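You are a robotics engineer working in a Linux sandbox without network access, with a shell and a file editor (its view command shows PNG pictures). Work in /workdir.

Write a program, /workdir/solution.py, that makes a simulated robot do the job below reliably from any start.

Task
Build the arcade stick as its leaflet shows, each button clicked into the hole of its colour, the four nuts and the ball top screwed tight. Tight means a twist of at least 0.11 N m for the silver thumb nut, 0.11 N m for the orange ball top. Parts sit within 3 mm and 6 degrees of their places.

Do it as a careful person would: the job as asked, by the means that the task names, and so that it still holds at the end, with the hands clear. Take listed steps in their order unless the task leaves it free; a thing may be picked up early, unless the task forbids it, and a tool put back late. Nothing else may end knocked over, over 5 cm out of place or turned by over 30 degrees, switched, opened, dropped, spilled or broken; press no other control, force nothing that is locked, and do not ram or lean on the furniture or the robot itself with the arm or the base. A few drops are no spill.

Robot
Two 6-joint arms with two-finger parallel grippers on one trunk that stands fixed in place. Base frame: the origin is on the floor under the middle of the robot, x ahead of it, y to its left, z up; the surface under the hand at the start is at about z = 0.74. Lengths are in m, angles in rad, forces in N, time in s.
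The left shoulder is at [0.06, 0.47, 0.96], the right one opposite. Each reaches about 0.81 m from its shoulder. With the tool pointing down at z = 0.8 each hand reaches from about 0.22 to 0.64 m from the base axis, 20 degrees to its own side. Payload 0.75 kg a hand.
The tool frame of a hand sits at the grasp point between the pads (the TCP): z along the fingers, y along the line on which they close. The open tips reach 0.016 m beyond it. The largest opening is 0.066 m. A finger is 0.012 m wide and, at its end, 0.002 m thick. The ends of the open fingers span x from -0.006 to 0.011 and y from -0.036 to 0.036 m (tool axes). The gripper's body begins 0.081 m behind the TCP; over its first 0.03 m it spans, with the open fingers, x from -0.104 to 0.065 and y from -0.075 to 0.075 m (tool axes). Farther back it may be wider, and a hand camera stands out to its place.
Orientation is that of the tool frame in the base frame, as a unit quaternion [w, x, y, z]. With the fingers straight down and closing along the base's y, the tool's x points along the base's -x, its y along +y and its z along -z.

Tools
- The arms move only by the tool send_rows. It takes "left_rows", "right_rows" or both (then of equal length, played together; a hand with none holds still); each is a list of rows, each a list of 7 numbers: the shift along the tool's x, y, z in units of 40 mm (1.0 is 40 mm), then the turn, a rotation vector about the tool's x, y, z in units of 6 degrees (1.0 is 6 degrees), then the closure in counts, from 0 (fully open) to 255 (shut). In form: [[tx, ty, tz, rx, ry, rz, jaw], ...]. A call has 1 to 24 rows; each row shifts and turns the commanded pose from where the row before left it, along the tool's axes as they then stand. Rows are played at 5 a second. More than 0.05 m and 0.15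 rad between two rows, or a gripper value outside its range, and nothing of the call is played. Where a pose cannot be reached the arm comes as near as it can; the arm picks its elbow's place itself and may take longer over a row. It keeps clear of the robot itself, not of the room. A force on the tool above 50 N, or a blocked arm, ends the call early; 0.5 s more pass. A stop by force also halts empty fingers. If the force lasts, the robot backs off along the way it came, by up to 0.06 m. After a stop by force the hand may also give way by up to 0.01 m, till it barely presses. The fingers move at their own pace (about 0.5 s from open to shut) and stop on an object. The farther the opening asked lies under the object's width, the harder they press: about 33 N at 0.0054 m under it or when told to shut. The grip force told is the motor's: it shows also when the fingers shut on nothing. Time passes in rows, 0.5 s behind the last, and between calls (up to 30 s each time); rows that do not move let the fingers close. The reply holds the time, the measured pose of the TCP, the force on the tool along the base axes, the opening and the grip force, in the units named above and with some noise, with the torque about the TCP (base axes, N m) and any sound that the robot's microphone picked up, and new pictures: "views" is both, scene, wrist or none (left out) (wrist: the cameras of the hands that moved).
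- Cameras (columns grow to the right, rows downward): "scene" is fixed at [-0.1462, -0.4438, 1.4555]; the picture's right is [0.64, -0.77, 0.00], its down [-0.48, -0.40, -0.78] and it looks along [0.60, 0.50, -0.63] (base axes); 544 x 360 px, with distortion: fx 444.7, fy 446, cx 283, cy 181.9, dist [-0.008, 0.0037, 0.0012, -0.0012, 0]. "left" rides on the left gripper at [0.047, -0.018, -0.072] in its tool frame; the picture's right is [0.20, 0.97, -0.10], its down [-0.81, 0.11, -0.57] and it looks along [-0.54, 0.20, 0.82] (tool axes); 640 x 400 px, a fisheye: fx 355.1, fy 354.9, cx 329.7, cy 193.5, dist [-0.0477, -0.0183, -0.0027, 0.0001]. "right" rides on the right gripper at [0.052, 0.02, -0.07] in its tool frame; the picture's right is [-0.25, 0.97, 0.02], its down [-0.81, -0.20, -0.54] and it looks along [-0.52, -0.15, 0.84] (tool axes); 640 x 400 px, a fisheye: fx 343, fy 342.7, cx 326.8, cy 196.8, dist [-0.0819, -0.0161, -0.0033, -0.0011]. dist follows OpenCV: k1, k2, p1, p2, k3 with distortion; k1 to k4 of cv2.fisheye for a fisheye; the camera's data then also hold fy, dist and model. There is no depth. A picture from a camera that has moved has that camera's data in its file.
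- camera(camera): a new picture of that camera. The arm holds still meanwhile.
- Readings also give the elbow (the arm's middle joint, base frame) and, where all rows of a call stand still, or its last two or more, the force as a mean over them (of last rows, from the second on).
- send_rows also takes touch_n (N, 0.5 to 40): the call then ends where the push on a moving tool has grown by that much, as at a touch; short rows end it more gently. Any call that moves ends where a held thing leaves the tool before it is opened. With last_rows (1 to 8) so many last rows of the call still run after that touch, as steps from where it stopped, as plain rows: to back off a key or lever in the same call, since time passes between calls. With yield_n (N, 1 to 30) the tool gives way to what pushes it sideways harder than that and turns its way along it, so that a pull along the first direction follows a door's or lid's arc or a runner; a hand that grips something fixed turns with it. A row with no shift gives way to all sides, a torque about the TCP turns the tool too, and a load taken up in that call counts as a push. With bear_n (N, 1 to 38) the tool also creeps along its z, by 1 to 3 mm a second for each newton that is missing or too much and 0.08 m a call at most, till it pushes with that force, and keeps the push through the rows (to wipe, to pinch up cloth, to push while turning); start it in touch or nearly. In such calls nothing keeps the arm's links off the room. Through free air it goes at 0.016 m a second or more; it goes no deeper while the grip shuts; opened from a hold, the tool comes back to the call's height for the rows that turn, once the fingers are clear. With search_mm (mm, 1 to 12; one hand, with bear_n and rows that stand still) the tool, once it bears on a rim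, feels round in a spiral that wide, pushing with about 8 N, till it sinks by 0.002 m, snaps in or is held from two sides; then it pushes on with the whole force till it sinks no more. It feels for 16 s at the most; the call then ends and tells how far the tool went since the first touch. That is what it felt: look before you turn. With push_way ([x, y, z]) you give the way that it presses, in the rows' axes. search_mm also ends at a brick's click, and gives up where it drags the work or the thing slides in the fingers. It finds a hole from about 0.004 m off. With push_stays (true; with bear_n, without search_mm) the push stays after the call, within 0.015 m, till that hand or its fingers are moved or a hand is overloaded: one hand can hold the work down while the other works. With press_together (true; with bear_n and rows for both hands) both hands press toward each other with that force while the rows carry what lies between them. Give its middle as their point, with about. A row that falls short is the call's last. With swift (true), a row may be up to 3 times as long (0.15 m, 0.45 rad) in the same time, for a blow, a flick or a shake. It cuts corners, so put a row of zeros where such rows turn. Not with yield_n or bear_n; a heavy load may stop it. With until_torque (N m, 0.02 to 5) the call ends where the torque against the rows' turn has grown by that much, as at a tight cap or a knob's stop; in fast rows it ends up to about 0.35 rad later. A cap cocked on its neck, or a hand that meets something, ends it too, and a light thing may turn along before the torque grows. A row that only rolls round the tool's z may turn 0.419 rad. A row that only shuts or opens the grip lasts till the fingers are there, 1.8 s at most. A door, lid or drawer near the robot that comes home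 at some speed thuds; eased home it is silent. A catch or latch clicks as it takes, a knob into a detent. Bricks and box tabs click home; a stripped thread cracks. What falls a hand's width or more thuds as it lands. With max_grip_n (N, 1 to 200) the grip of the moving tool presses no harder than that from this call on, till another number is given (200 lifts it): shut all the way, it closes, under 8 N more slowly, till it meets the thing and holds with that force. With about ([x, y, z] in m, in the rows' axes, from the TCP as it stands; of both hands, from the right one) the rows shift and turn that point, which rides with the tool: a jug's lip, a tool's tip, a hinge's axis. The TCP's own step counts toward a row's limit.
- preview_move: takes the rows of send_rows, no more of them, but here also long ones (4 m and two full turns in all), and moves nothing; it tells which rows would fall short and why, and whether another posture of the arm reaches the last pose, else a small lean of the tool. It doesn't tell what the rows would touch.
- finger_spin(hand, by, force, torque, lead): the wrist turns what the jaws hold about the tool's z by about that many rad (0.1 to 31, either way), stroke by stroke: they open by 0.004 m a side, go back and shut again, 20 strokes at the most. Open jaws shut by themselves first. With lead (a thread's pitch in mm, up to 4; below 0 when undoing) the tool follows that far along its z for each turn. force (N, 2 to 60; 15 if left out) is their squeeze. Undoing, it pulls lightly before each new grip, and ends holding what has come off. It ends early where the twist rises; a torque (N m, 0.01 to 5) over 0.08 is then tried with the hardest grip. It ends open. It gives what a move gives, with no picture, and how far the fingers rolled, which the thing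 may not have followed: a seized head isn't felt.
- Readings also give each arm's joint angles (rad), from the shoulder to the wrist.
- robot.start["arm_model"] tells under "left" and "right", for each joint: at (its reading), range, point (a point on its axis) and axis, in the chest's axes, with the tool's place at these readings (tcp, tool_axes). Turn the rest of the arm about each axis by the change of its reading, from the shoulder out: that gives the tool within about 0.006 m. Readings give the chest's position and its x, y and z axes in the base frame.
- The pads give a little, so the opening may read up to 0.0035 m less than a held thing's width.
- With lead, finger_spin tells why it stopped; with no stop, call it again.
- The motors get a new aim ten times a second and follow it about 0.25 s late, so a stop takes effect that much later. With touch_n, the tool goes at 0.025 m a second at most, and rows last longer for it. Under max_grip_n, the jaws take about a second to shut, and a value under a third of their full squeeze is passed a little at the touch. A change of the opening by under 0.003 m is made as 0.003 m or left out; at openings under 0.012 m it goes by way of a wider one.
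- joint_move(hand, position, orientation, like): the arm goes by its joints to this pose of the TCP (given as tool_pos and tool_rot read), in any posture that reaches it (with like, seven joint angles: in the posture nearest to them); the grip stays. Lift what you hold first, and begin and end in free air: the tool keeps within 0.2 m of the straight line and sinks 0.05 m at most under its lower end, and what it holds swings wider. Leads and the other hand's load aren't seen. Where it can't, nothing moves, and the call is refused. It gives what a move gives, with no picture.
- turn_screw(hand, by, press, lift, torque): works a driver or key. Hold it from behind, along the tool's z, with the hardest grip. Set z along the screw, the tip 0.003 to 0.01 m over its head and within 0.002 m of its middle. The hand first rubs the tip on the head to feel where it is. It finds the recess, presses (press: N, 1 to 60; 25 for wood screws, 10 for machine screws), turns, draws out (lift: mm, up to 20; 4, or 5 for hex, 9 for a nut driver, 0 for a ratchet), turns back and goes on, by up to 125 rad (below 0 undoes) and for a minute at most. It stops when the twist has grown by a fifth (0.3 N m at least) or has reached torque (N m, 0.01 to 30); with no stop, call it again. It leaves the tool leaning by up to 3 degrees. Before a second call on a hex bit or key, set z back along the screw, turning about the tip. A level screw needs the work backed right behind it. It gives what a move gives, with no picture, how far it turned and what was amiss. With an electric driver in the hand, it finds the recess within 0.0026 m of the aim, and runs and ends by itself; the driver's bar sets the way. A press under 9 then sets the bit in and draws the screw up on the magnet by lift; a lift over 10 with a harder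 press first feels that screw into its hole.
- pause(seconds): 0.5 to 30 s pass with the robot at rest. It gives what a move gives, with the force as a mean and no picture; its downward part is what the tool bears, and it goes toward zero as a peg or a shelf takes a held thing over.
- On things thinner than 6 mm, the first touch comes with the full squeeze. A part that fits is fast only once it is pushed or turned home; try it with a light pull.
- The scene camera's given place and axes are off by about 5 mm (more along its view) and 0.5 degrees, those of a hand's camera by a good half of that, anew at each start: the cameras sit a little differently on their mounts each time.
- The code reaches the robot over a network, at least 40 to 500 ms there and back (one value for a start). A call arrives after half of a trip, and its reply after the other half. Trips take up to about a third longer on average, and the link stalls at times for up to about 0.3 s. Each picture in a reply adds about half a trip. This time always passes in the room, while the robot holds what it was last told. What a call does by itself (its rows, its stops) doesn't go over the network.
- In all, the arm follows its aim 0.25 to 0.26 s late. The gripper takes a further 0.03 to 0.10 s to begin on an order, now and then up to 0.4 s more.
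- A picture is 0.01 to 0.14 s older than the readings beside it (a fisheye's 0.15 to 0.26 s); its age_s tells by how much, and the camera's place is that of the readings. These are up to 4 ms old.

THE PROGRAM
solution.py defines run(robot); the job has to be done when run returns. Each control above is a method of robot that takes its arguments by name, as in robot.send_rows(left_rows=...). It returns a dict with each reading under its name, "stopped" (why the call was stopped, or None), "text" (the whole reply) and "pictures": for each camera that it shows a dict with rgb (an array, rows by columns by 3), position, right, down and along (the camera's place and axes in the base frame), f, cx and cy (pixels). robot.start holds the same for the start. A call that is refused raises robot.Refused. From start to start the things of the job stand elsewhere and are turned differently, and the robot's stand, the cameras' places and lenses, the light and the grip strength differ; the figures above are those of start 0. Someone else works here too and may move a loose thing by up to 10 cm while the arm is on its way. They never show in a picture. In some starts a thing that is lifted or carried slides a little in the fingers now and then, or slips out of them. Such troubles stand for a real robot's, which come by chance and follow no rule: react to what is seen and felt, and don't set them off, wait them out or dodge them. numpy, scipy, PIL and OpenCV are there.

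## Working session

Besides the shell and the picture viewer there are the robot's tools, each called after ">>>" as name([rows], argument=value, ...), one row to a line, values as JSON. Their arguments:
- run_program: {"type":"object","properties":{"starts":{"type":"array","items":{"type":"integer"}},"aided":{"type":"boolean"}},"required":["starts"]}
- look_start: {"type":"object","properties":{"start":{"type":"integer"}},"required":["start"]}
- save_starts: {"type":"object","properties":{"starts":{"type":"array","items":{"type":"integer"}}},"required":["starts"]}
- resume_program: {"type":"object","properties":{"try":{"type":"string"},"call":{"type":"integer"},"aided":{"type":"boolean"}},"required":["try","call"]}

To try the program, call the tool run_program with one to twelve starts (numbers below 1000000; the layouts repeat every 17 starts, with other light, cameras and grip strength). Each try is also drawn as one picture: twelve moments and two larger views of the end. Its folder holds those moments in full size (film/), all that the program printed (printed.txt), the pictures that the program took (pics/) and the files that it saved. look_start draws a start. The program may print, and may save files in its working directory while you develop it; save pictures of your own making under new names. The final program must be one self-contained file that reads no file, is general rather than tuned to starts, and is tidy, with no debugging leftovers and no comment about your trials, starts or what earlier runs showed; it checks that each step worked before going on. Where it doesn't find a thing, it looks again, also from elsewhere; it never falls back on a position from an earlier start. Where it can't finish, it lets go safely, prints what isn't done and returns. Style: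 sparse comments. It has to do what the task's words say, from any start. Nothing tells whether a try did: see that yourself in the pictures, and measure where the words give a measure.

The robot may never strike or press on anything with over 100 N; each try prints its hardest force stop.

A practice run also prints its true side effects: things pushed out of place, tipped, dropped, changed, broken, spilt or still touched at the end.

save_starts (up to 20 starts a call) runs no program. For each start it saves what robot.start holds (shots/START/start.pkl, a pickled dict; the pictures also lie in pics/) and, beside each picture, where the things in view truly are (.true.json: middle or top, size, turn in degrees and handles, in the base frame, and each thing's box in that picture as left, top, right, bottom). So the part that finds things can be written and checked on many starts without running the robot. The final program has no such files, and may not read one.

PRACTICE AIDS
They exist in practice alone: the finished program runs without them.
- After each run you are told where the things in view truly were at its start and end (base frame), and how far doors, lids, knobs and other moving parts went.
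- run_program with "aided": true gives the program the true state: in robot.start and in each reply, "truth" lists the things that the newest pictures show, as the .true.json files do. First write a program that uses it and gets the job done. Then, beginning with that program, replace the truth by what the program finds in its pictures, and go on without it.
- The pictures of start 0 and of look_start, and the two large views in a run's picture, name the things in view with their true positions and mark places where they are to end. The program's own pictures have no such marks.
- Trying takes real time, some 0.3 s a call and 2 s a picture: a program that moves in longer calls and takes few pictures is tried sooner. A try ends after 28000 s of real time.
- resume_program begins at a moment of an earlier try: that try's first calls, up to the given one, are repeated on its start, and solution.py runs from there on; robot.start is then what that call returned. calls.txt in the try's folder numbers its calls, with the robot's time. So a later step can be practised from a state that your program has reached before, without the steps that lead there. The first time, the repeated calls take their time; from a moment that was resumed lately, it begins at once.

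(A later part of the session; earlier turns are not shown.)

```bash
cd /workdir && cat src/j_hands.py
```

```text
# Where each hand looks from: x, y, z, then yaw, lean and roll in degrees.
LOOKOUTS = {
    "left": ((.28, .4, .99, 0, -10, 0), (.44, .38, .98, 0, 0, 0), (.53, .22, .97, -10, 10, 0), (.43, .1, .96, -10, 0, 0),
             (.27, .12, .98, 0, -10, 0), (.45, .2, .95, 70, 0, 0), (.33, .3, .88, -20, 25, 0),
             (.35, .33, .96, -85, 5, 0), (.52, .2, .93, -80, 10, 15), (.5, .48, .94, -90, 0, 0)),
    "right": ((.28, -.32, .98, 0, -10, 0), (.44, -.33, .98, 0, 0, 0), (.53, -.2, .97, 0, 10, 0),
              (.42, -.06, .96, 10, 0, 0), (.27, -.05, .98, 0, -10, 0), (.4, -.12, .95, -70, 0, 0),
              (.33, -.22, .88, 25, 25, 0), (.33, -.27, .96, 85, 5, 0), (.52, -.06, .93, 80, 15, -15),
              (.53, -.3, .94, 90, 0, 0))}
DETOURS = np.array([(0, 0, 0, 0, 0, 0), (-.02, .04, -.015, 15, 0, 0), (-.01, -.04, -.015, -15, 8, 0)])


def lookout(x, y, z, yaw, lean, roll):
    pose = hand_pose((x, y, z), yaw * DEG, lean * DEG)
    return pose @ Pose(R=turn(-EX * roll * DEG))


class Hands:
    """Looking, fetching and carrying with two arms, one at a time."""

    def __init__(self, robot):
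        self.arms = [Arm(robot, side) for side in ("left", "right")]
        self.world, self.busy, self.tours = World(), None, 0

    def rest(self, arm):
        return hand_pose(arm.shoulder + vec(0.28, 0, 0.01), 0)

    def tour(self, arm):
        """Pictures from all of an arm's lookouts, which lie a little elsewhere each time."""
        poses = [arm.drawn_in(lookout(*(spot + DETOURS[self.tours % len(DETOURS)]))) for spot in LOOKOUTS[arm.side]]
        arm.jaw, views = WIDEST, []
        arm.jump(poses[0])
        for pose in poses:
            if arm.margins(pose).min() > -0.1:
                arm.move(pose, pose)
                views.append(arm.look())
        arm.move(self.rest(arm))
        return views

    def survey(self):
        self.arms[0].jump(self.rest(self.arms[0]))
        views = []
        for arm in self.arms[::-1]:
            own = self.tour(arm)
            arm.find_mount(own)
            for view in own:
                arm.settle(view)
                view.mask_fingers()
            balance(arm, own)
            views += own
        self.tours += 1
        if not self.world.take_stock(views):
            raise Trouble("the case or the panel was not found")
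        log('survey', len(self.world.things), self.world.scale, [arm.offsets / DEG for arm in self.arms])  # DEV

    def look_around(self, kind, seats):
        self.engage(None)
        self.world.review([view for arm in self.arms for view in self.tour(arm)], kind, seats)
        self.tours += 1
        log('looked around', [(t.kind, (t.pose.p / MM).round().tolist(), round(t.pose.tilt / DEG)) for t in self.world.of_kind(kind) if t.seat is None], len(self.world.things))  # DEV

    def engage(self, arm):
        """Sends the other arm to its rest."""
        if self.busy not in (None, arm):
            self.travel(self.busy, self.rest(self.busy))
        self.busy = arm

    def travel(self, arm, goal):
        """Goes to a pose over the things in between, as low as is safe."""
        self.engage(arm)
        room, goal = Room(self.world, arm.load), arm.drawn_in(goal)
        for rise in np.arange(0, 0.16, 0.012):
            height = max(arm.tool.p[2], goal.p[2]) + rise
            over = [arm.drawn_in(pose + UP * (height - pose.p[2])) for pose in (arm.tool, goal)]
            if room.clear(arm, [arm.forward(q + arm.offsets) for q in arm.course(*over, 0.012)], 12 * MM):
                break
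        if not arm.in_step:
            arm.move(over[0])
            arm.jump(over[0])
        stairs = [goal + UP * step for step in (0.024, 0.01) if goal.p[2] + step < height - 5 * MM]
        arm.move(*over, over[1], *stairs, goal)

    def look_at(self, arm, point, marks, like, distance):
        """Looks at a point from where many of the marks show, with the hand turned nearly like the given pose."""
        room, outlook, options = Room(self.world, arm.load), arm.outlook(), []
        yaws = np.r_[like.yaw + np.pi + vec(-80, -40, 0, 40, 80) * DEG, heading(point - arm.shoulder)]
        turns = [like.R] + [hand_pose(point, yaw, lean * DEG).R for yaw in yaws for lean in (-20, -5, 10, 25, 40)]
        for R, farther, aside in itertools.product(turns, (1, 1.25, 1.6), (-0.5, 0, 0.5)):
            pose = arm.gaze(R, point, distance * farther, aside)
            share = outlook.sample(pose.inv(marks)[None])[1].mean()
            options.append((0.3 / (share + 0.02) + norm(turn_of(R @ like.R.T)) + 8 * norm(pose.p - like.p), pose))
        for _, pose in sorted(options, key=first):
            if np.isfinite(strain(arm, pose)) and room.clear(arm, [pose], 10 * MM):
                self.travel(arm, pose)
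                return arm.look()
        raise Trouble(f"the {arm.side} hand has no free view")

    def view_work(self, arm, point, like):
        face = self.world.face
        return self.look_at(arm, point, face.pose(face.shape.lines[::3, 0]), like, 0.15)

    def pick(self, arm, thing, grip):
        world, shape, arm.jaw = self.world, thing.shape, grip.opening
        world.misses.append(thing.pose @ grip.tool)
        view = self.look_at(arm, (thing.middle + thing.pose(grip.point)) / 2, np.vstack(thing.solids),
                            thing.pose @ grip.tool, 0.12 + shape.height / 2 + shape.radius / 3)
        world.refind(view, thing)
        goal = thing.squared @ grip.tool
        goal += UP * max(world.floor_under(thing) - goal(finger_solids(0)[0])[:, 2].min() - 0.5 * MM, 0)
        self.travel(arm, goal + 7 * MM * UP)
        arm.reach(goal, (1.2 if thing.kind in SCREWED else 1.8) * MM)
        if (arm.tool.p - goal.p)[2] > 4 * MM:
            raise Trouble(f"the fingers did not get down to the {thing.name}")
        arm.grip(0, max_grip_n=200)
        log('gripped', thing.kind, arm.opening / MM, grip.width / MM, goal.inv(arm.tool.p) / MM)  # DEV
        if abs(arm.opening + 1.5 * MM - grip.width) > 4 * MM:
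            raise Trouble(f"the fingers missed the {thing.name}")
        hold = arm.tool.inv @ thing.pose
        hold = hold.turned(turn_onto(hold.axis, unit(hold.axis * (EX + UP))), hold(grip.point))
        arm.load, arm.hold, arm.grasp, arm.origin = thing, hold - EY * hold(grip.point)[1], grip, thing.squared
        arm.move(goal + 0.035 * UP, pace=0.015)
        world.misses.pop()
        self.check_hold(arm, arm.look())

    def check_hold(self, arm, view):
        """Sees how the load sits in the fingers; a slip is believed only where it fits clearly better."""
        thing = arm.load
        thing.pose = view.tool @ arm.hold
        frame = flat_pose(thing.pose(arm.grasp.point), heading(view.tool.R[:, 1]))
        firm = Fit([view], thing.shape, thing.pose, [0.3 * MM, MM, 0.3 * MM, 0.002, 0.002, 0.02], (8, 5, 3, 2), frame)
        slid = Fit([view], thing.shape, thing.pose, [0.5 * MM, 3 * MM, 3 * MM, 0.03, 0.01, 0.05], (16, 10, 6, 4, 2), frame)
        fit = slid if slid.support > firm.support + 0.08 else firm
        note('hold', view, thing, fit, firm.support, slid.support)  # DEV
        if fit.support > 0.45:
            thing.pose, arm.hold = fit.pose, view.tool.inv @ fit.pose

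    def let_go(self, arm):
        if arm.load is not None:
            arm.load.pose, arm.load = arm.tool @ arm.hold, None
        opening = arm.jaw if arm.jaw > arm.opening - MM else min(arm.opening + 9 * MM, WIDEST)
        arm.move(arm.drawn_in(arm.tool + 0.03 * UP), pace=0.015, jaw=opening)

    def put_down(self, arm, pose):
        thing, goal = arm.load, pose @ arm.grasp.tool
        points = np.vstack(thing.shape.solids)
        goal += UP * (pose(points)[:, 2].min() - (goal @ arm.hold)(points)[:, 2].min())
        self.travel(arm, goal + 0.012 * UP)
        arm.move(goal + 4 * MM * UP, pace=0.01)
        arm.move(goal - 0.5 * MM * UP, pace=0.004, free=False, push=1.5)
        self.let_go(arm)
        thing.pose = pose + (thing.middle - pose(thing.shape.middle)) * FLAT

    def relay(self, arm, spot):
        """Puts the load down on a spot of the mat, after a look whether that is still bare."""
        solid, goal = spot(arm.load.shape.solids[0]) * FLAT + UP * self.world.level, spot @ arm.grasp.tool
        marks = np.vstack([solid.mean(0) + (solid - solid.mean(0)) * share for share in (0.2, 0.5, 0.75, 1)])
        self.world.misses.append(goal)
        view = self.look_at(arm, marks.mean(0), marks, goal, 0.13 + arm.grasp.point[2])
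        self.check_hold(arm, view)
        rgb, free = self.world.clear_view(view).sample(marks[None])
        log('   bare', likeness("mat", rgb)[free].sum() / (free.sum() + 1e-9), free.mean())  # DEV
        if likeness("mat", rgb)[free].sum() < 0.7 * free.sum() - 1:
            raise Astray(f"something lies where the {arm.load.name} was to be put down")
        self.put_down(arm, spot)
        self.world.misses.pop()

    def fetch(self, things, goal):
        """Gets one of these parts into a hand that can bring it to the goal; gives the last leg of the way."""
        for _ in range(4):
            leg, thing = min(((plan_leg(self.world, self.arms, thing, goal), thing) for thing in things),
                             key=lambda plan: plan[0].cost)
            if not np.isfinite(leg.cost):
                raise Astray(f"there is no way to bring the {thing.name} to its place")
            log('LEG', thing.kind, leg.arm.side, round(leg.grip.lean / DEG), leg.final, leg.start.p / MM, leg.end.p / MM, leg.cost)  # DEV
            thing.pose, things = leg.start, [thing]
            self.pick(leg.arm, thing, leg.grip)
            if leg.final:
                return leg
            self.relay(leg.arm, leg.end)
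        raise Trouble(f"the {things[0].name} did not get within reach")
```

```bash
cd /workdir && cat src/i_plan.py src/h_arm.py
```

```text
LEANS = np.array([0, 8, 16, 24, 32, 40, 46, 52, 58, 64, -12, -24, -36, -46, -56]) * DEG
SYMMETRY = {"board": 2, "lever": 4, "panel": 1}
RELAY_COST, STROKE_STEP = 2.5, 6 * DEG
PLATFORM = vec(0.205, 1, 0.838)
CASE_PIECES = ([box((a[0], 0.97 * b[0]), (a[1], 0.97 * b[1]), (RIM,)) for a, b in sides((-125, 125), (-80, 80), 0)]
               + [ring(3, STUD_TOP, stud, 6) for stud in STUDS] + [box((-125, 125), (-80, 80), (FLOOR,))])


class Grip:
    """A way to hold a part: where the pads meet it (mm), how wide it is there and how the hand stands to it."""

    def __init__(self, size, point, width, yaw, lean, pad, spare=7, cost=0.0, final=True):
        self.point, self.width, self.lean, self.cost, self.final = vec(*point) * size, width * size, lean, cost, final
        self.opening = min(self.width + 2 * spare * MM, WIDEST)
        self.pad = vec(pad[0], 0, pad[1]) * MM
        self.tool = hand_pose(self.point, yaw, lean) @ Pose(-self.pad)


def hole_grips(size):
    """Grips on the panel with each finger in a hole; the nearer to its middle, the better."""
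    holes = [vec(*place, PLATE / 2) for _, place in HOLES[:6]]
    return [Grip(size, (a + b) / 2, norm(a - b) - 28.5, heading(a - b) + np.pi / 2, lean, (3, 10), cost=norm(a + b) / 30)
            for a, b in itertools.permutations(holes, 2) for lean in LEANS if norm(a - b) < 78 and norm(a + b) < 50]


def grips_of(kind, size, toppled=False):
    if kind == "panel":
        return hole_grips(size)
    if kind == "board":
        return ([Grip(size, (0, 0, 8), 30, yaw, lean, (3, 13.5)) for yaw in (0, np.pi) for lean in LEANS]
                + [Grip(size, (0, y, 8), 44, np.pi / 2, lean, (3, 13.5), 5, 0.7, False)
                   for y in (-11.5, 11.5) for lean in LEANS])
    if kind == "lever":
        return [Grip(size, (0, 0, 62), 9, yaw * DEG, lean, (2, 8), 10) for yaw in range(0, 90, 15) for lean in LEANS]
    height, width, pad = {"nut": (10, 19, (3, 11.5)), "ball": (17, 34.2, (2, 9)), "sleeve": (24, 13, (3, 12.5)),
                          "washer": (1, 36, (3, 13)), "white": (21.2, 27, (3, 12))}.get(kind, (21.2, 33, (3, 12)))
    grips = [Grip(size, (0, 0, height), width, 0, lean, pad) for lean in LEANS]
    if kind in SCREWED:
        grips[0] = Grip(size, (0, 0, height), width, 0, 0, (0, pad[1]))
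    if toppled:
        grips += [Grip(size, (0, 0, height), width, 0, lean * DEG, pad, final=False) for lean in (-88, -70, 76, 88)]
    if toppled and kind in BUTTONS:
        grips += [Grip(size, (0, 0, 10), width - 5.2, 0, lean * DEG, pad, final=False) for lean in range(108, 253, 9)]
    return grips


@functools.lru_cache(64)
def hand_points(opening):
    """Points on the hand in the tool frame, each with the radius that it stands for."""
    solids = finger_solids(opening)
    shares = vec(0, 0.1, 0.2, 0.35, 0.5, 0.75, 1)[:, None, None]
    tips = np.vstack([np.vstack(solid[:4] + shares * (solid[4:] - solid[:4])) for solid in solids[:2]])
    rail, camera = box((-13, 13), np.linspace(-64, 64, 7), (-86,)), box((34, 52), (-16, 0, 16), (-81,))
    wrist = box((-24, 22), (-18, 18), (-115, -140, -165, -190, -210))
    body = np.vstack([rail, camera, wrist, box((-50, -72, -94), (-11, 11), (-114,))]) * MM
    fingers = np.vstack([tips, *solids[2:]])
    return np.vstack([fingers, body]), np.r_[np.zeros(len(fingers)), np.full(len(body), 18 * MM)]


class Room:
    """The things as upright prisms, for keeping the hand and its load clear of them."""

    def __init__(self, world, handled=None):
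        self.world, prisms = world, []
        for thing in world.things:
            solids = [] if thing is handled else thing.solids
            if thing is world.case:
                solids = [thing.pose(solid * world.size) for solid in CASE_PIECES]
            normals = turn(UP * thing.squared.yaw)[:2] @ ring(1, 0, count=12).T
            prisms += [(normals, (solid[:, :2] @ normals).max(0), solid[:, 2].max()) for solid in solids]
        self.normals, self.offsets, self.tops = (np.array(column) for column in zip(*prisms))

    def gaps(self, points, radii):
        near = ((points[0, :2] @ self.normals - self.offsets).max(1) < 0.25) & (self.tops > points[:, 2].min() - 0.03)
        beside = (self.normals[near].transpose(2, 0, 1) @ points[:, :2].T - self.offsets[near].T[..., None]).max(0)
        gaps = np.maximum(beside - radii, points[:, 2] - radii - self.tops[near, None]).min(0, initial=1)
        behind = self.world.backdrop.inv(points)
        return np.min([gaps, 0.2 * behind[:, 2] - behind[:, 0] - radii + 0.01, (points - PLATFORM).max(1) - radii,
                       np.where(radii > 0, behind[:, 2] - radii, 1)], axis=0)

    def crowding(self, tool, opening, above=-1.0):
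        """A cost for how close things come to those parts of the hand that are so far above the fingertips."""
        points, radii = hand_points(opening)
        points = tool(points)
        gap = self.gaps(points, radii)[points[:, 2] > tool(FINGERTIP)[2] + above].min()
        missed = sum((miss.R[:, 1] @ tool.R[:, 1]) ** 4 for miss in self.world.misses if norm(miss.p - tool.p) < 0.015)
        return np.inf if gap < 0 else 4 * np.exp(-gap / (3 * MM)) + 2 * missed

    def clear(self, arm, poses, margin):
        points, radii = hand_points(arm.jaw if arm.load is None else arm.opening)
        if arm.load is not None:
            corners = np.vstack(arm.load.shape.solids)
            spans = [np.linspace(low, high, 2 + int((high - low) / 0.02)) for low, high in zip(corners.min(0), corners.max(0))]
            load = arm.hold(box(*spans))
            points, radii = np.vstack([points, load]), np.r_[radii, np.zeros(len(load))]
        return all(self.gaps(pose(points), radii).min() > margin for pose in poses)


def strain(arm, tools):
    """How awkward poses are for an arm; infinite where they are out of reach."""
    spare = LONGEST - np.maximum(arm.stretch(tools), arm.stretch(tools + 0.04 * UP))
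    margins = arm.margins(tools)
    cost = ((np.pi - tools.tilt) ** 2 * 3 + np.exp(-spare.clip(0) / 0.012) + 0.1 * (np.pi - margins[..., 5])
            + np.exp(-margins.clip(0) / vec(0.03, 0.03, 0.03, 0.25, 0.25, 0.25)).sum(-1))
    return np.where((spare > 3 * MM) & (margins.min(-1) > 0), cost, np.inf)


def ways(room, arms, kind, pose, grips):
    """For each arm and grip that can hold the part at this pose: the cost, and the pose turned to suit."""
    lying, middle = np.sin(pose.tilt) > 0.5, room.world.shapes[kind].middle
    count = SYMMETRY.get(kind, 2 if lying else 24)
    turns = pose.R @ np.array([turn(EY * flip) @ turn(UP * 2 * np.pi * k / count) for k in range(count)
                               for flip in ((0, np.pi) if lying and kind in REVERSIBLE else (0,))])
    places, found = pose(middle) - turns @ middle, {}
    for arm, grip in itertools.product(arms, grips):
        costs = strain(arm, Pose(places + turns @ grip.tool.p, turns @ grip.tool.R)) + grip.cost
        best = (np.inf, None)
        for k in np.argsort(costs):
            if costs[k] + 0.1 < best[0]:
                turned = Pose(places[k], turns[k])
                best = min(best, (costs[k] + room.crowding(turned @ grip.tool, grip.opening), turned), key=first)
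        if best[1] is not None:
            found[arm, grip] = best
    return found


class Leg:
    """One arm takes a part from a start to an end with one grip; onward is the cost of the legs that follow."""

    def __init__(self, starts, ends, onward=0.0):
        self.cost, self.final = np.inf, not onward
        for key, (cost, start) in starts.items():
            if key in ends and cost + ends[key][0] + onward < self.cost:
                (self.arm, self.grip), self.start, self.end = key, start, ends[key][1]
                self.cost = cost + ends[key][0] + onward


def plan_leg(world, arms, thing, goal):
    """The first leg of the cheapest way to the goal, which may lead over bare spots of the mat."""
    room, kind, detour = Room(world, thing), thing.kind, RELAY_COST * (2 if thing.kind == "ball" else 1)
    grips = grips_of(kind, world.size, thing.toppled)
    starts = ways(room, arms, kind, thing.squared, grips)
    ends = ways(room, arms, kind, goal, [grip for grip in grips if grip.final])
    best = Leg(starts, ends)
    if thing is world.panel or not starts or not ends:
        return best
    giver, taker = (min(found, key=lambda key: found[key][0]) for found in (starts, ends))
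    if best.cost <= starts[giver][0] + ends[taker][0] + detour:
        return best
    stops = [ways(room, arms, kind, spot, grips) for spot in world.bare_spots(thing, [giver[0], taker[0]])]
    onward = np.array([detour + Leg(stop, ends).cost for stop in stops])
    between = np.array([[detour + Leg(stop, other).cost for other in stops] for stop in stops])
    for _ in range(min(len(stops), 2)):
        onward = np.minimum(onward, (between + onward).min(1))
    return min([best] + [Leg(starts, stop, rest) for stop, rest in zip(stops, onward)], key=lambda leg: leg.cost)


def plan_strokes(world, arms, thing):
    """The arm and grip that turn a part farthest at a stroke, the part's heading at its start, and its sweep."""
    room, place, options = Room(world, thing), world.case.pose(thing.seat.p), []
    yaws = -STROKE_STEP * np.arange(round(2 * np.pi / STROKE_STEP))
    turns = np.array([turn(UP * yaw) for yaw in yaws])
    for arm, grip in itertools.product(arms, grips_of(thing.kind, world.size)):
        tools = Pose(place + turns @ grip.tool.p, turns @ grip.tool.R)
        joints = arm.inverse(tools)
        good = np.isfinite(strain(arm, tools)) & (arm.stretch(tools) < LONGEST - 8 * MM)
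        good[good] = [room.crowding(Pose(p, R), grip.opening, 0.01) < 1 for p, R in zip(tools.p[good], tools.R[good])]
        linked = good & np.roll(good, -1) & (abs(np.roll(joints, -1, 0) - joints).max(1) < 3 * STROKE_STEP)
        for run, in ndimage.find_objects(ndimage.label(np.tile(linked, 2))[0]):
            sweep = (run.stop - run.start) * STROKE_STEP
            options.append((1 / sweep + 0.6 * grip.lean ** 2, (arm, grip, -run.start * STROKE_STEP, sweep)))
    if not options:
        raise Trouble(f"no hand can turn the {thing.kind}")
    return min(options, key=first)[1]


def plan_press(world, arms, thing, handy):
    """The arm and pose that bear on a button most nearly upright; the wrist is stiff only in the arm's own plane."""
    room, top, options = Room(world, thing), thing.pose(2 * thing.shape.middle), []
    for arm, lean in itertools.product(arms, LEANS[LEANS >= 0]):
        pose = hand_pose(top, heading(top - arm.shoulder), lean) @ Pose(-FINGERTIP - EX * 5 * MM * np.sign(lean))
        options.append((strain(arm, pose) + room.crowding(pose, 0) + 0.7 * (arm is not handy), (arm, pose)))
    return min(options, key=first)[1]


WIDEST, PICTURE_AGE = 0.066, 0.35
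SAG = vec(0, -18, -8, 0, 0, 0) * 1e-3
FRICTION = vec(5.5, 13, 8, 2.5, 3, 6) * 1e-3
STIFFNESS = vec(43, 265, 227, 10.4, 60, 10.4)


class Trouble(Exception):
    """A step did not work out and has to be looked at again."""


class Astray(Trouble):
    """A thing is not where it was believed to be."""


class Arm(Linkage):
    """Moves one arm by true poses, aiming beyond them by what its soft joints are learnt to lag."""

    def __init__(self, robot, side):
        super().__init__(robot.start, side)
        self.robot, self.jaw, self.clicks, self.drags = robot, WIDEST, 0, []
        self.load = self.hold = self.grasp = self.origin = self.last_view = None
        self.read(robot.start)
        self.lag = np.c_[SAG, FRICTION]
        self.lag_doubt = np.tile(np.diag([4e-3, 1e-3]) ** 2, (6, 1, 1))
        self.aim, self.in_step = self.q + SAG, False

    def read(self, reply):
        self.q, self.opening = self.inverse(self.told_tool(reply)), reply[self.side + "_width"]

    @property
    def tool(self):
        return self.forward(self.q + self.offsets)

    @property
    def holding(self):
        return self.load is not None and self.opening > 3 * MM

    def call(self, control, **arguments):
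        try:
            reply = getattr(self.robot, control)(**arguments)
        except self.robot.Refused as refusal:
            self.lose_step()
            raise Trouble(f"the {self.side} arm refused: {refusal}") from None
        self.read(reply)
        self.clicks += any(sound in reply["text"].partition("heard")[2] for sound in ("snap", "click"))
        return reply

    def send(self, rows, **options):
        closure = int(np.clip(round(255 * (1 - self.jaw / WIDEST)), 0, 255))
        return self.call("send_rows", **{self.side + "_rows": [[*map(float, row), closure] for row in rows]}, **options)

    def lose_step(self):
        self.aim, self.in_step = self.q + self.lag[:, 0], False
        self.lag_doubt[:, 0, 0] += 0.01 ** 2

    def jump(self, goal):
        """Goes there by the joints, after which the robot's own aim is known again."""
        aim = self.inverse(goal) - self.offsets + SAG
        pose = self.forward(aim)
        self.call("joint_move", hand=self.side, position=pose.p.tolist(),
                  orientation=np.roll(Rotation.from_matrix(pose.R).as_quat(), 1).tolist(),
                  like=np.insert(aim * self.signs, 2, 0).tolist())
        self.aim, self.in_step, self.lag[:, 0] = aim, True, SAG

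    def course(self, start, goal, pace):
        """Joint angles that take the tool along a straight line while the wrist's joints turn evenly."""
        ends = [self.inverse(pose) for pose in (start, goal)]
        count = int(max(norm(goal.p - start.p), 0.3 * abs(ends[1] - ends[0]).max()) / pace) + 1
        course = np.linspace(*ends, count + 1)[1:]
        for q, point in zip(course, np.linspace(start.p, goal.p, count + 1)[1:-1]):
            for _ in range(4):
                q[:3] = self.inverse(self.drawn_in(Pose(point, self.forward(q).R)))[:3]
        return course - self.offsets

    def rows_to(self, aim, swift):
        aim = np.clip(aim, JOINT_LOW - JOINT_SPARE, JOINT_HIGH + JOINT_SPARE)
        step = self.forward(self.aim).inv @ self.forward(aim)
        count = int(max(norm(step.p) / 0.048, norm(turn_of(step.R)) / (0.43 if swift else 0.145))) + 1
        poses = [self.forward(q) for q in np.linspace(self.aim, aim, count + 1)]
        self.aim = aim
        steps = [a.inv @ b for a, b in zip(poses, poses[1:])]
        return [np.r_[step.p / 0.04, turn_of(step.R) / (6 * DEG)] for step in steps]

    def give(self, q, force):
        """How far the joints yield when the fingertips push with this force."""
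        tool, frames = self.frames(q + self.offsets)
        return (np.cross(tool(FINGERTIP) - frames[:, 0], force) * frames[:, 1]).sum(1) / STIFFNESS

    def play(self, aims, jaw=None, **options):
        """Sends joint aims as rows, after setting the jaw if one is given."""
        rows = [row for aim in aims for row in self.rows_to(aim, "swift" in options)]
        if jaw is not None:
            self.jaw, rows = jaw, [np.zeros(6)] + rows
        for start in range(0, len(rows), 24):
            reply = self.send(rows[start:start + 24], **options)
            if reply["stopped"] or "short" in reply["text"]:
                self.lose_step()
                raise Trouble(f"the {self.side} arm: {reply['stopped'] or 'out of reach'}")
            if self.load is not None and not self.holding:
                raise Trouble(f"the {self.load.name} slipped out of the fingers")
        return reply

    def rub(self, goal, width):
        """While the arm bears down, the wrist alone sweeps the fingertips over a small square about the goal."""
        tool, frames = self.frames(self.q + self.offsets)
        levers = np.cross(frames[3:5, 1], tool(FINGERTIP) - frames[3:5, 0])[:, :2]
        middle = self.aim.copy()
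        middle[3:5] = self.q[3:5] + self.lag[3:5, 0] + np.linalg.solve(levers.T, (goal(FINGERTIP) - tool(FINGERTIP))[:2])
        slow = np.r_[-1, np.linspace(-1, 1, 20), -0.3, 0]
        fast = np.r_[0, np.resize([1, 1, -1, -1], 20), 0, 0]
        sweep = np.c_[slow, fast] * (width / norm(levers) + self.lag[3:5, 1])
        return self.play([middle + np.r_[0, 0, 0, turns, 0] for turns in sweep])

    def move(self, *goals, pace=0.04, free=True, push=0.0, **options):
        course = [q for a, b in zip((self.tool,) + goals, goals) for q in self.course(a, b, pace)]
        before, turning, way, aims = self.q, self.q, np.zeros(6), []
        for q in course:
            moved = abs(q - turning) > 6e-4
            way, turning = np.where(moved, np.sign(q - turning), way), np.where(moved, q, turning)
            aims.append(q + self.lag[:, 0] + way * self.lag[:, 1])
        aims.insert(-1, aims[-1] - 0.5 * way * self.lag[:, 1])
        aims += [aims[-1] + self.give(course[-1], -UP * force) for force in np.linspace(0, push, int(push / 4 + 1.9))[1:]]
        reply = self.play(aims, **options)
        if free:
            self.learn_lag(course[-1] - self.q, way, abs(course[-1] - before)[:5].max())
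        return reply

    def reach(self, goal, tolerance, tries=4):
        """Comes down on the goal until it is met; from one side the friction repeats itself."""
        for _ in range(tries):
            if norm((self.tool(FINGERTIP) - goal(FINGERTIP)) / (tolerance, tolerance, 1.5 * MM)) < 1:
                break
            self.move(goal + 3 * MM * UP, goal, pace=0.01)

    def learn_lag(self, shortfall, way, travel):
        self.lag_doubt[:, 0, 0] += (8e-4 + 0.02 * min(travel, 0.3)) ** 2
        self.lag_doubt[:, 1, 1] += 1.5e-4 ** 2
        effect = np.c_[np.ones(6), way]
        spread = np.einsum("jab,jb->ja", self.lag_doubt, effect)
        gain = spread / ((spread * effect).sum(1) + (2e-3 + 0.02 * min(travel, 0.1)) ** 2)[:, None] * abs(way)[:, None]
        self.lag += gain * np.clip(shortfall, -0.03, 0.03)[:, None]
        self.lag[:, 1] = np.clip(self.lag[:, 1], 0.4 * FRICTION, 2 * FRICTION)
        self.lag_doubt -= gain[:, :, None] * spread[:, None, :]

    def grip(self, opening, **options):
        self.jaw = opening
        return self.send([np.zeros(6)], **options)

    def gaze(self, R, point, distance, aside=0.0):
        """The tool's pose, turned by R, that shows the point in the free band above the fingertips."""
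        return Pose(point - R @ self.mount(distance * unit(vec(aside, -0.41, 1))), R)

    def look(self):
        time.sleep(PICTURE_AGE)
        view = self.view(self.robot.camera(camera=self.side)["pictures"][self.side], self.opening)
        view.mask_fingers()
        self.q, self.last_view = view.joints, view
        return view

    def outlook(self):
        """A view in the tool's frame, to tell what the fingers and the load would hide."""
        view = copy.copy(self.last_view)
        view.tool, view.pose, view.opening = Pose(), self.mount, max(self.jaw, self.opening)
        view.mask_fingers()
        return view.without([self.hold(solid) for solid in self.load.shape.solids] if self.load else [], 3)


def hand_pose(point, yaw, lean=0.0):
    """Fingers down, the camera looking along yaw, the tips leaning that way by lean."""
    return Pose(point, turn(UP * yaw) @ turn(EY * (np.pi - lean)))
```

```bash
cd /workdir && cat src/g_find.py
```

```text
MAT_COLOUR, UNSEEN_COLOUR = vec(100, 140, 114), vec(160, 135, 100)
BENCH_MIDDLE, BENCH_HALF = vec(0.46, 0.08, 0.748), (0.3, 0.72)
BENCH_DEPTH, GROUND_PITCH = 450, 3 * MM


def grid(half_x, half_y, pitch):
    xs, ys = (np.arange(-round(half / pitch), round(half / pitch) + 1) * pitch for half in (half_x, half_y))
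    return np.stack(np.meshgrid(xs, ys, [0.0]), -1)[:, :, 0]


def ramp(x, low, high):
    return np.clip((x - low) / (high - low), 0, 1)


def tones(rgb):
    """Redness, blueness and brightness on a log scale."""
    red, green, blue = np.moveaxis(np.log(rgb + 8), -1, 0)
    return red - green, blue - green, np.log((rgb.max(-1) + 8) / 148)


def likeness(kind, rgb):
    red, blue, light = tones(rgb)
    if kind == "mat":
        return ramp(red, -0.12, -0.22) * ramp(light, -1.1, -0.8)
    if kind in ("red", "board"):
        return ramp(red, 0.35, 0.6) * ramp(blue, -0.65, -0.4)
    if kind == "ball":
        return ramp(red, 0.3, 0.45) * ramp(blue, -0.35, -0.6)
    if kind == "yellow":
        return ramp(abs(red - 0.15), 0.35, 0.25) * ramp(blue, -0.45, -0.85)
    if kind == "green":
        return ramp(red, -0.36, -0.55) * ramp(blue, -0.24, -0.42)
    if kind == "blue":
        return ramp(blue, 0.15, 0.35)
    if kind == "case":
        return ramp(light, -0.2, -0.45) * ramp(np.ptp(rgb, axis=-1), 30, 17)
    if kind == "panel":
        return ramp(rgb.min(-1), 110, 140) * ramp(np.hypot(red, blue), 0.3, 0.18)
    if kind in ("sleeve", "washer"):
        dark = ramp(light, -0.3, -1.0) if kind == "sleeve" else ramp(light, 0, -0.4)
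        return dark * ramp(np.ptp(rgb, axis=-1), 30, 14)
    grey = ramp(np.hypot(red, blue), 0.3, 0.05)
    return grey if kind == "lever" else grey * ramp(light, -0.6, 0.3)


def match(view, kind, pattern, pitch, pose, span, yaws):
    """Slides and turns a flat pattern about a pose to where the picture agrees with it best."""
    half = np.array(pattern.shape[::-1]) // 2 * pitch
    plane = grid(half[0] + span, half[1] + span, pitch)
    best = (-np.inf, pose)
    for yaw in yaws:
        frame = pose.turned(turn(UP * yaw))
        rgb, free = view.sample(frame(plane))
        score = cv2.matchTemplate(np.float32((2 * likeness(kind, rgb) - 1) * free), np.float32(pattern), cv2.TM_CCORR)
        row, column = np.unravel_index(score.argmax(), score.shape)
        if score.max() > best[0]:
            best = (score.max(), Pose(frame(plane[row, column] + vec(*half, 0)), frame.R))
    return best[1]


def pattern_of(kind, pitch):
    plane = grid(140, 95, pitch)[..., :2]
    x, y = abs(plane[..., 0]), plane[..., 1]
    if kind == "case":
        return np.where((x < 123) & (abs(y) < 78), 1.0, np.where((x > 129) | (abs(y) > 84), -1.5, 0.0))
    pattern = np.where((x < 125) & (y < 80) & (y > -50), 1.0, -1.0)
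    for place, radius in [(SEAT, 28)] + [(place, 12 if colour == "white" else 18) for colour, place in HOLES]:
        pattern[norm(plane - place) < radius] = -1.5
    return pattern


def spot(view, thing, span, swing):
    """Fits the case or the panel in one picture, up to span and swing away from where it is believed to be."""
    size, pose = thing.shape.radius / np.hypot(125, 80), thing.pose + thing.shape.middle
    for pitch, step in ((6, 8 * DEG), (3, 2 * DEG)):
        yaws = np.arange(-round(swing / step), round(swing / step) + 1) * step
        pose = match(view, thing.kind, pattern_of(thing.kind, pitch), pitch * size, pose, span, yaws)
        span, swing = 12 * MM, 6 * DEG
    poses = [pose - thing.shape.middle]
    if thing.kind == "case":
        poses.append(poses[0].turned(turn(UP * np.pi)))
    reaches = (16, 10, 6, 4, 3, 2) if thing.kind == "case" else (6, 6, 4, 3, 2)
    return max((Fit([view], thing.shape, pose, [0.02] * 3 + [0.08] * 3, reaches) for pose in poses), key=merit)


def merit(fit):
    return fit.support * min(fit.share / 0.6, 1)


def mosaic(views, plane):
    total, weights = 0, 1e-9
    for view in views:
        rgb, free = view.sample(plane)
        sight = view.pose.p - plane
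        weight = free * sight[..., 2] ** 6 / norm(sight) ** 8
        total, weights = total + rgb * weight[..., None], weights + weight
    return (total + 1e-9 * UNSEEN_COLOUR) / weights[..., None]


def outside(points, solid):
    """How far points lie outside a convex solid, seen from above."""
    corners = cv2.convexHull(np.float32(solid[:, :2]))[:, 0]
    normals = unit((np.roll(corners, -1, 0) - corners) @ np.array([[0, -1], [1, 0]]))
    return (points[..., :2] @ normals.T - (corners * normals).sum(1)).max(-1)


def resting_poses(kind, shape, place):
    """The ways in which a part can rest about a place: first standing, then on its side, then on its head."""
    yaws = {"board": range(0, 180, 10), "lever": range(0, 90, 10)}.get(kind, (0,))
    groups = [[turn(UP * yaw * DEG) for yaw in yaws]]
    if kind in BUTTONS + REVERSIBLE:
        tilt, span = (84, 360) if kind in BUTTONS else (90, 180)
        groups.append([turn(UP * yaw * DEG) @ turn(EY * tilt * DEG) for yaw in range(0, span, 20)])
    if kind in BUTTONS:
        groups.append([turn(EY * np.pi)])
    points = np.vstack(shape.solids)
    return [[Pose(place - R @ shape.middle * FLAT - UP * (points @ R[2]).min(), R) for R in turns] for turns in groups]


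def best_views(views, point, radius, count):
    rim = (ring(radius, 0, count=12) + point)[None]
    scores = [view.sample(rim)[1].mean() ** 3 / norm(view.pose.p - point) for view in views]
    return [views[i] for i in np.argsort(scores)[::-1][:count] if scores[i] > 0.4 * max(scores)]


class World:
    """What the pictures have shown: the things, their common size and where the mat is bare."""

    def __init__(self):
        self.scale, self.shapes, self.things = 1.0, {}, []
        self.resize(0.965)
        self.case = Thing("case", flat_pose(BENCH_MIDDLE + 0.04 * EX, -np.pi / 2), self.shapes)
        self.panel = Thing("panel", flat_pose(BENCH_MIDDLE + vec(0.02, 0.2, 0.014)), self.shapes)
        self.ground = grid(*BENCH_HALF, GROUND_PITCH) + BENCH_MIDDLE * vec(1, 1, 0)
        self.bare = self.seen = self.level = self.backdrop = None
        self.misses = []

    @property
    def size(self):
        return self.scale * MM

    @property
    def face(self):
        """What shows of the work from above."""
        return self.case if self.panel.seat is None else self.panel

    @property
    def deck(self):
        return self.face.pose.p[2] + (FLOOR if self.face is self.case else PLATE) * self.size

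    def resize(self, factor):
        self.scale *= factor
        self.shapes.update(part_shapes(self.scale))

    def of_kind(self, kind):
        return [thing for thing in self.things if thing.kind == kind]

    def clear_view(self, view, thing=None):
        """The view without what other things hide."""
        point = None if thing is None else thing.middle
        others = [other for other in self.things if other is not thing]
        if point is not None:
            line = point + unit(view.pose.p - point) * np.arange(0.01, 0.2, 0.005)[:, None]
            others = [other for other in others if other.seat is None and any(
                ((outside(line, solid) < thing.shape.radius) & (line[:, 2] < solid[:, 2].max() + 0.01)).any()
                and outside(point, solid) > 0 for solid in other.solids)]
        return view.without([solid for other in others for solid in other.solids])

    def note_ground(self, view):
        plane = self.ground + UP * (self.level + 3 * MM)
        rgb, free = self.clear_view(view).sample(plane)
        weight = free / norm(view.pose.p - plane) ** 2
        self.bare += weight * likeness("mat", rgb)
        self.seen += weight

    def open_ground(self, besides):
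        """How far each place on the mat lies from its edge, from fixtures and from things."""
        free = np.uint8(self.bare > 0.78 * self.seen)
        for thing in self.things:
            near = norm((self.ground - thing.middle)[..., :2]) < thing.shape.radius + 0.03
            if thing is not besides:
                free[near] &= outside(self.ground[near], np.vstack(thing.solids)) > 0
        return cv2.distanceTransform(free, cv2.DIST_L2, 5) * GROUND_PITCH

    def bare_spots(self, thing, arms):
        """Poses in which to put a thing down within the reach of both these arms."""
        groups = resting_poses(thing.kind, thing.shape, UP * self.level)
        poses = groups[0][::3] + [pose for group in groups[1:] for pose in group[::2] if thing.toppled]
        far = sum((np.maximum(norm((self.ground - arm.shoulder)[..., :2]) - 0.5, 0) / 0.1) ** 2 for arm in arms)
        far += norm(self.ground - thing.middle * FLAT)
        ground, spots = self.open_ground(thing), []
        for pose in poses:
            footprint = outside(grid(0.05, 0.05, GROUND_PITCH), pose(np.vstack(thing.shape.solids))) < 0
            spare = cv2.erode(ground, np.uint8(footprint))
            cost = np.where(spare > 5 * MM, far + 4 * np.exp(-spare / 0.008), np.inf)
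            for _ in range(max(12 // len(poses), 6)):
                if np.isfinite(cost.min()):
                    place = self.ground[np.unravel_index(cost.argmin(), cost.shape)]
                    cost[norm(self.ground - place) < 0.04] = np.inf
                    spots.append(pose + place)
        return spots

    def find_big(self, views, thing, span):
        swing = 48 * DEG if thing is self.case else np.pi
        fit = max((spot(view, thing, span, swing) for view in views), key=merit)
        if merit(fit) > 0.5:
            thing.pose = flat_pose(fit.pose.p, fit.pose.yaw)
        return merit(fit) > 0.5

    def calibrate(self, views, rough=False):
        sightings = []
        for view, thing in itertools.product(views, (self.case, self.panel)):
            fit = (spot(view, thing, 0.04, 8 * DEG) if rough
                   else Fit([view], thing.shape, thing.pose, [5 * MM] * 3 + [0.02] * 3, (10, 6, 3, 2)))
            if fit.support > 0.6 and fit.share > 0.25:
                sightings.append((thing, fit.marks[0]))
        self.resize(adjust(sightings))
        self.level = self.case.pose.p[2] - FEET * self.size
        for view in views:
            view.arm.settle(view)

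    def take_stock(self, views):
        if not (self.find_big(views, self.case, 0.22) and self.find_big(views, self.panel, 0.25)):
            return False
        self.things = [self.case, self.panel]
        for rough in (True, False, False):
            self.calibrate(views, rough)
        self.find_backdrop(views)
        self.find_loose(views)
        return True

    def find_loose(self, views):
        plane = grid(*BENCH_HALF, 2 * MM) + vec(*BENCH_MIDDLE[:2], self.level)
        for _ in range(2):
            self.find_parts([self.clear_view(view) for view in views], plane, PARTS)
        self.bare, self.seen = np.zeros((2,) + self.ground.shape[:2])
        for view in views:
            self.note_ground(view)

    def review(self, views, kind, seats):
        """Finds everything loose anew; a part of the given kind may also have fallen onto the work or into a seat."""
        face, hidden = self.face, self.hidden_by(None)
        uncovered = [view.without(hidden, 0) for view in views]
        for thing in dict.fromkeys((face, self.panel)):
            rough = max((spot(view, thing, 0.12, 32 * DEG) for view in uncovered), key=merit)
            if merit(rough) < 0.4 and thing is not face:
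                rough = max((spot(view, thing, 0.3, np.pi) for view in uncovered), key=merit)
            fit = max((Fit(best_views(uncovered, pose.p, 0.09, 5), thing.shape, pose, [4 * MM] * 3 + [0.02] * 3)
                       for pose in (thing.pose, rough.pose)), key=lambda fit: fit.support)
            log('review', thing.kind, merit(rough), fit.support, (fit.pose.p - thing.pose.p) / MM)  # DEV
            if fit.support > 0.45:
                thing.pose = fit.pose
        self.put_work(flat_pose(face.pose.p, face.pose.yaw))
        self.things = [thing for thing in self.things if thing.kind not in PARTS or thing.seat is not None]
        uncovered = [view.without(self.hidden_by(None), 2) for view in views]
        if kind in PARTS:
            self.find_fallen(uncovered, kind, seats)
        self.find_loose(views)
        if kind in PARTS:
            self.find_parts(uncovered, face.pose(grid(122, 77, 2) * self.size) * FLAT + UP * self.deck, [kind])

    def find_fallen(self, views, kind, seats):
        for seat in seats:
            pose = self.case.pose @ seat
            if kind in BUTTONS:
                there = likeness(kind, mosaic(views, pose(ring(6, 27)[None] * self.size))).mean() > 0.6
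            else:
                fit = Fit(best_views(views, pose.p, 0.02, 4), self.shapes[kind], pose, [MM, MM, 4 * MM] + [0.01] * 3)
                pose, there = fit.pose, fit.support > 0.55 and norm(fit.pose.p - pose.p) < 8 * MM
                log('   fallen?', kind, fit.support, (fit.pose.p - (self.case.pose @ seat).p) / MM)  # DEV
            if there and len(self.of_kind(kind)) < PARTS[kind]:
                self.things.append(Thing(kind, pose, self.shapes))

    def find_parts(self, views, plane, kinds):
        """Adds those missing parts of these kinds that rest on the plane."""
        kinds = [kind for kind in kinds if len(self.of_kind(kind)) < PARTS[kind]]
        pitch = norm(plane[0, 1] - plane[0, 0])
        pictures = {height: mosaic(views, plane + UP * height * MM) for height in (1, 12, 33) if kinds}
        for kind in kinds:
            shape = self.shapes[kind]
            likes = [np.float32(likeness(kind, pictures[height])) for height in ((33,) if kind == "lever" else (1, 12))]
            spread = shape.radius / pitch
            score = np.max([cv2.GaussianBlur(like, (0, 0), 0.55 * spread) - cv2.GaussianBlur(like, (0, 0), 1.6 * spread)
                            for like in likes], axis=0) * np.where(self.on_bench(plane), 1, 0.3)
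            peaks = (score == ndimage.maximum_filter(score, int(spread) * 2 + 1)) & (score > 0.03)
            places = [place for place in plane[peaks][np.argsort(-score[peaks])] if self.vacant(place, kind)]
            missing = PARTS[kind] - len(self.of_kind(kind))
            found = []
            for place in places[:missing + 10]:
                if sum(grade > 0.8 for grade, _ in found) < missing:
                    found.append(self.fit_resting(views, kind, place))
            for grade, pose in sorted(found, key=first, reverse=True):
                if grade > 0.45 and len(self.of_kind(kind)) < PARTS[kind] and self.vacant(pose(shape.middle), kind):
                    self.things.append(Thing(kind, pose, self.shapes))
                    self.things[-1].merit = grade  # DEV
                elif grade > 0.45: print('   rej', kind, round(grade, 2), (pose.p / MM).round())  # DEV

    def find_backdrop(self, views):
        """The leaflet stands behind the mat's far edge."""
        plane = self.ground + UP * self.level
        mat = ndimage.binary_opening(likeness("mat", mosaic(views, plane)) > 0.7, iterations=5)
        mat &= (abs(self.case.pose.inv(plane)[..., :2]) < (0.42, 0.26)).all(-1)
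        points = plane[mat]
        angle = cv2.minAreaRect(np.float32(points[:, :2] / MM))[2] * DEG
        away = turn(UP * wrap(angle, np.pi / 2))
        self.backdrop = Pose(away[:, 0] * ((points @ away[:, 0]).max() + 25 * MM) + UP * self.level, away)

    def on_bench(self, points):
        return abs(self.backdrop.inv(points)[..., 0] / self.size + BENCH_DEPTH / 2) < BENCH_DEPTH / 2

    def floor_under(self, thing):
        floors = vec(self.level - MAT * self.size, self.level, self.deck)
        return floors[floors < np.vstack(thing.solids)[:, 2].min() + 4 * MM].max(initial=floors[0])

    def vacant(self, place, kind):
        room = min(0.6 * self.shapes[kind].radius, 8 * MM)
        solids = [solid for thing in self.things if thing is not self.case for solid in thing.solids]
        solids.append(self.case.pose(box((-125, 125), (-80, 80), (FLOOR,)) * self.size))
        return all(outside(place, solid) > room or solid[:, 2].max() < place[2] + 2 * MM for solid in solids)

    def fit_resting(self, views, kind, place):
        shape = self.shapes[kind]
        views = best_views(views, place + UP * 12 * MM, min(shape.radius, 0.02), 4)
        pitch = max(shape.radius / 10, 1.8 * MM)
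        levels = (-MAT, 0, MAT) if kind in ("board", "washer") else (-MAT, -MAT / 2, 0)
        shifts = np.vstack([grid(6 * pitch, 6 * pitch, pitch).reshape(-1, 3) + UP * z * self.size for z in levels])
        found = [(0, None)]
        for poses in resting_poses(kind, shape, place) if views else ():
            for pose in scan(views, shape, poses, shifts, 0.8 * pitch)[:2]:
                fit = Fit(views, shape, pose, [4 * MM, 4 * MM, 1.2 * MM, 0.03, 0.03, 0.3], (6, 4, 2))
                found.append((merit(fit) * self.resemblance(views, kind, fit.pose), fit.pose))
            if max(map(first, found)) > 0.8:
                break
        return max(found, key=first)

    def refind(self, view, thing):
        """Takes a loose thing's exact place from a close picture."""
        view, shape = self.clear_view(view, thing), thing.shape
        pitch = np.clip(shape.radius / 10, 1.2 * MM, 2 * MM)
        pose = scan([view], shape, [thing.pose], grid(8 * MM, 8 * MM, pitch).reshape(-1, 3), 0.8 * pitch)[0]
        rocking = 0.1 if thing.toppled else 0.005
        fit = Fit([view], shape, pose, [3 * MM, 3 * MM, 0.5 * MM, rocking, rocking, 0.1], (8, 5, 3, 2))
        grade = merit(fit)
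        note('refind', view, thing, fit, grade)  # DEV
        if grade < 0.4:
            raise Astray(f"the {thing.name} is not where it was")
        thing.pose = fit.pose

    def hidden_by(self, thing):
        """What stands out from the work's face, of the seated parts other than this thing."""
        return [np.maximum(solid, (-1, -1, self.deck)) for other in self.things for solid in other.solids
                if other.seat is not None and other not in (thing, self.face) and solid[:, 2].max() > self.deck]

    def follow_work(self, view, load=None):
        """Takes the case's exact place from a picture."""
        face, slack = self.face, [2 * MM, 2 * MM, 0.7 * MM, 0.002, 0.002, 0.015]
        height = UP * (self.level + (FEET if face is self.case else FEET + RIM) * self.size)
        view = view.without(self.hidden_by(face), 0).without(load.solids if load else [], 3)
        fit = Fit([view], face.shape, flat_pose(face.pose.p * FLAT + height, face.pose.yaw), slack, (12, 7, 4, 2))
        if fit.support < 0.7:
            rough = spot(view, face, 0.025, 8 * DEG).pose
            wider = Fit([view], face.shape, flat_pose(rough.p * FLAT + height, rough.yaw), slack, (12, 7, 4, 2))
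            fit = wider if wider.support > fit.support + 0.05 else fit
        note('work', view, face, fit)  # DEV
        if fit.support < 0.45:
            raise Astray("the case is not where it was")
        self.put_work(fit.pose)

    def put_work(self, face_pose):
        self.case.pose = face_pose if self.face is self.case else face_pose @ self.panel.seat.inv
        for thing in self.things:
            if thing.seat is not None:
                thing.pose = self.case.pose @ thing.seat

    def resemblance(self, views, kind, pose):
        """About 1 where the kind's colour fills the outline and does not go on beyond it."""
        shape = self.shapes[kind]
        solid = shape.solids[0]
        inner = pose(solid.mean(0) + (solid - solid.mean(0)) * vec(0.5, 0.7)[:, None, None])
        around = (ring(max(shape.radius, shape.height / 2) + 8 * MM, 0) + pose(shape.middle))[None]
        filled = np.concatenate([[0]] + [likeness(kind, rgb)[free] for rgb, free in (v.sample(inner) for v in views)])
        beyond = np.percentile(likeness(kind, mosaic(views, around)), 85) if kind in ("nut", "white", "sleeve") else 0.3
        return (ramp(filled.mean(), 0, 0.4 if kind in TINTS else 0.15) * (1.2 - 0.4 * ramp(beyond, 0.15, 0.45))
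                * (1 if self.on_bench(pose.p) else 0.55))


def balance(arm, views):
    """Scales a camera's colours so that the mat has its usual green."""
    plane = grid(0.15, 0.3, 5 * MM) + BENCH_MIDDLE
    pixels = np.vstack([rgb[free] for rgb, free in (view.sample(plane) for view in views)])
    red, blue, light = tones(pixels)
    factor = MAT_COLOUR / np.median(pixels[(red + blue < -0.25) & (red < -0.08) & (light > -0.9)], axis=0)
    arm.gain = arm.gain * factor
    for view in views:
        view.rgb *= np.float32(factor)
```

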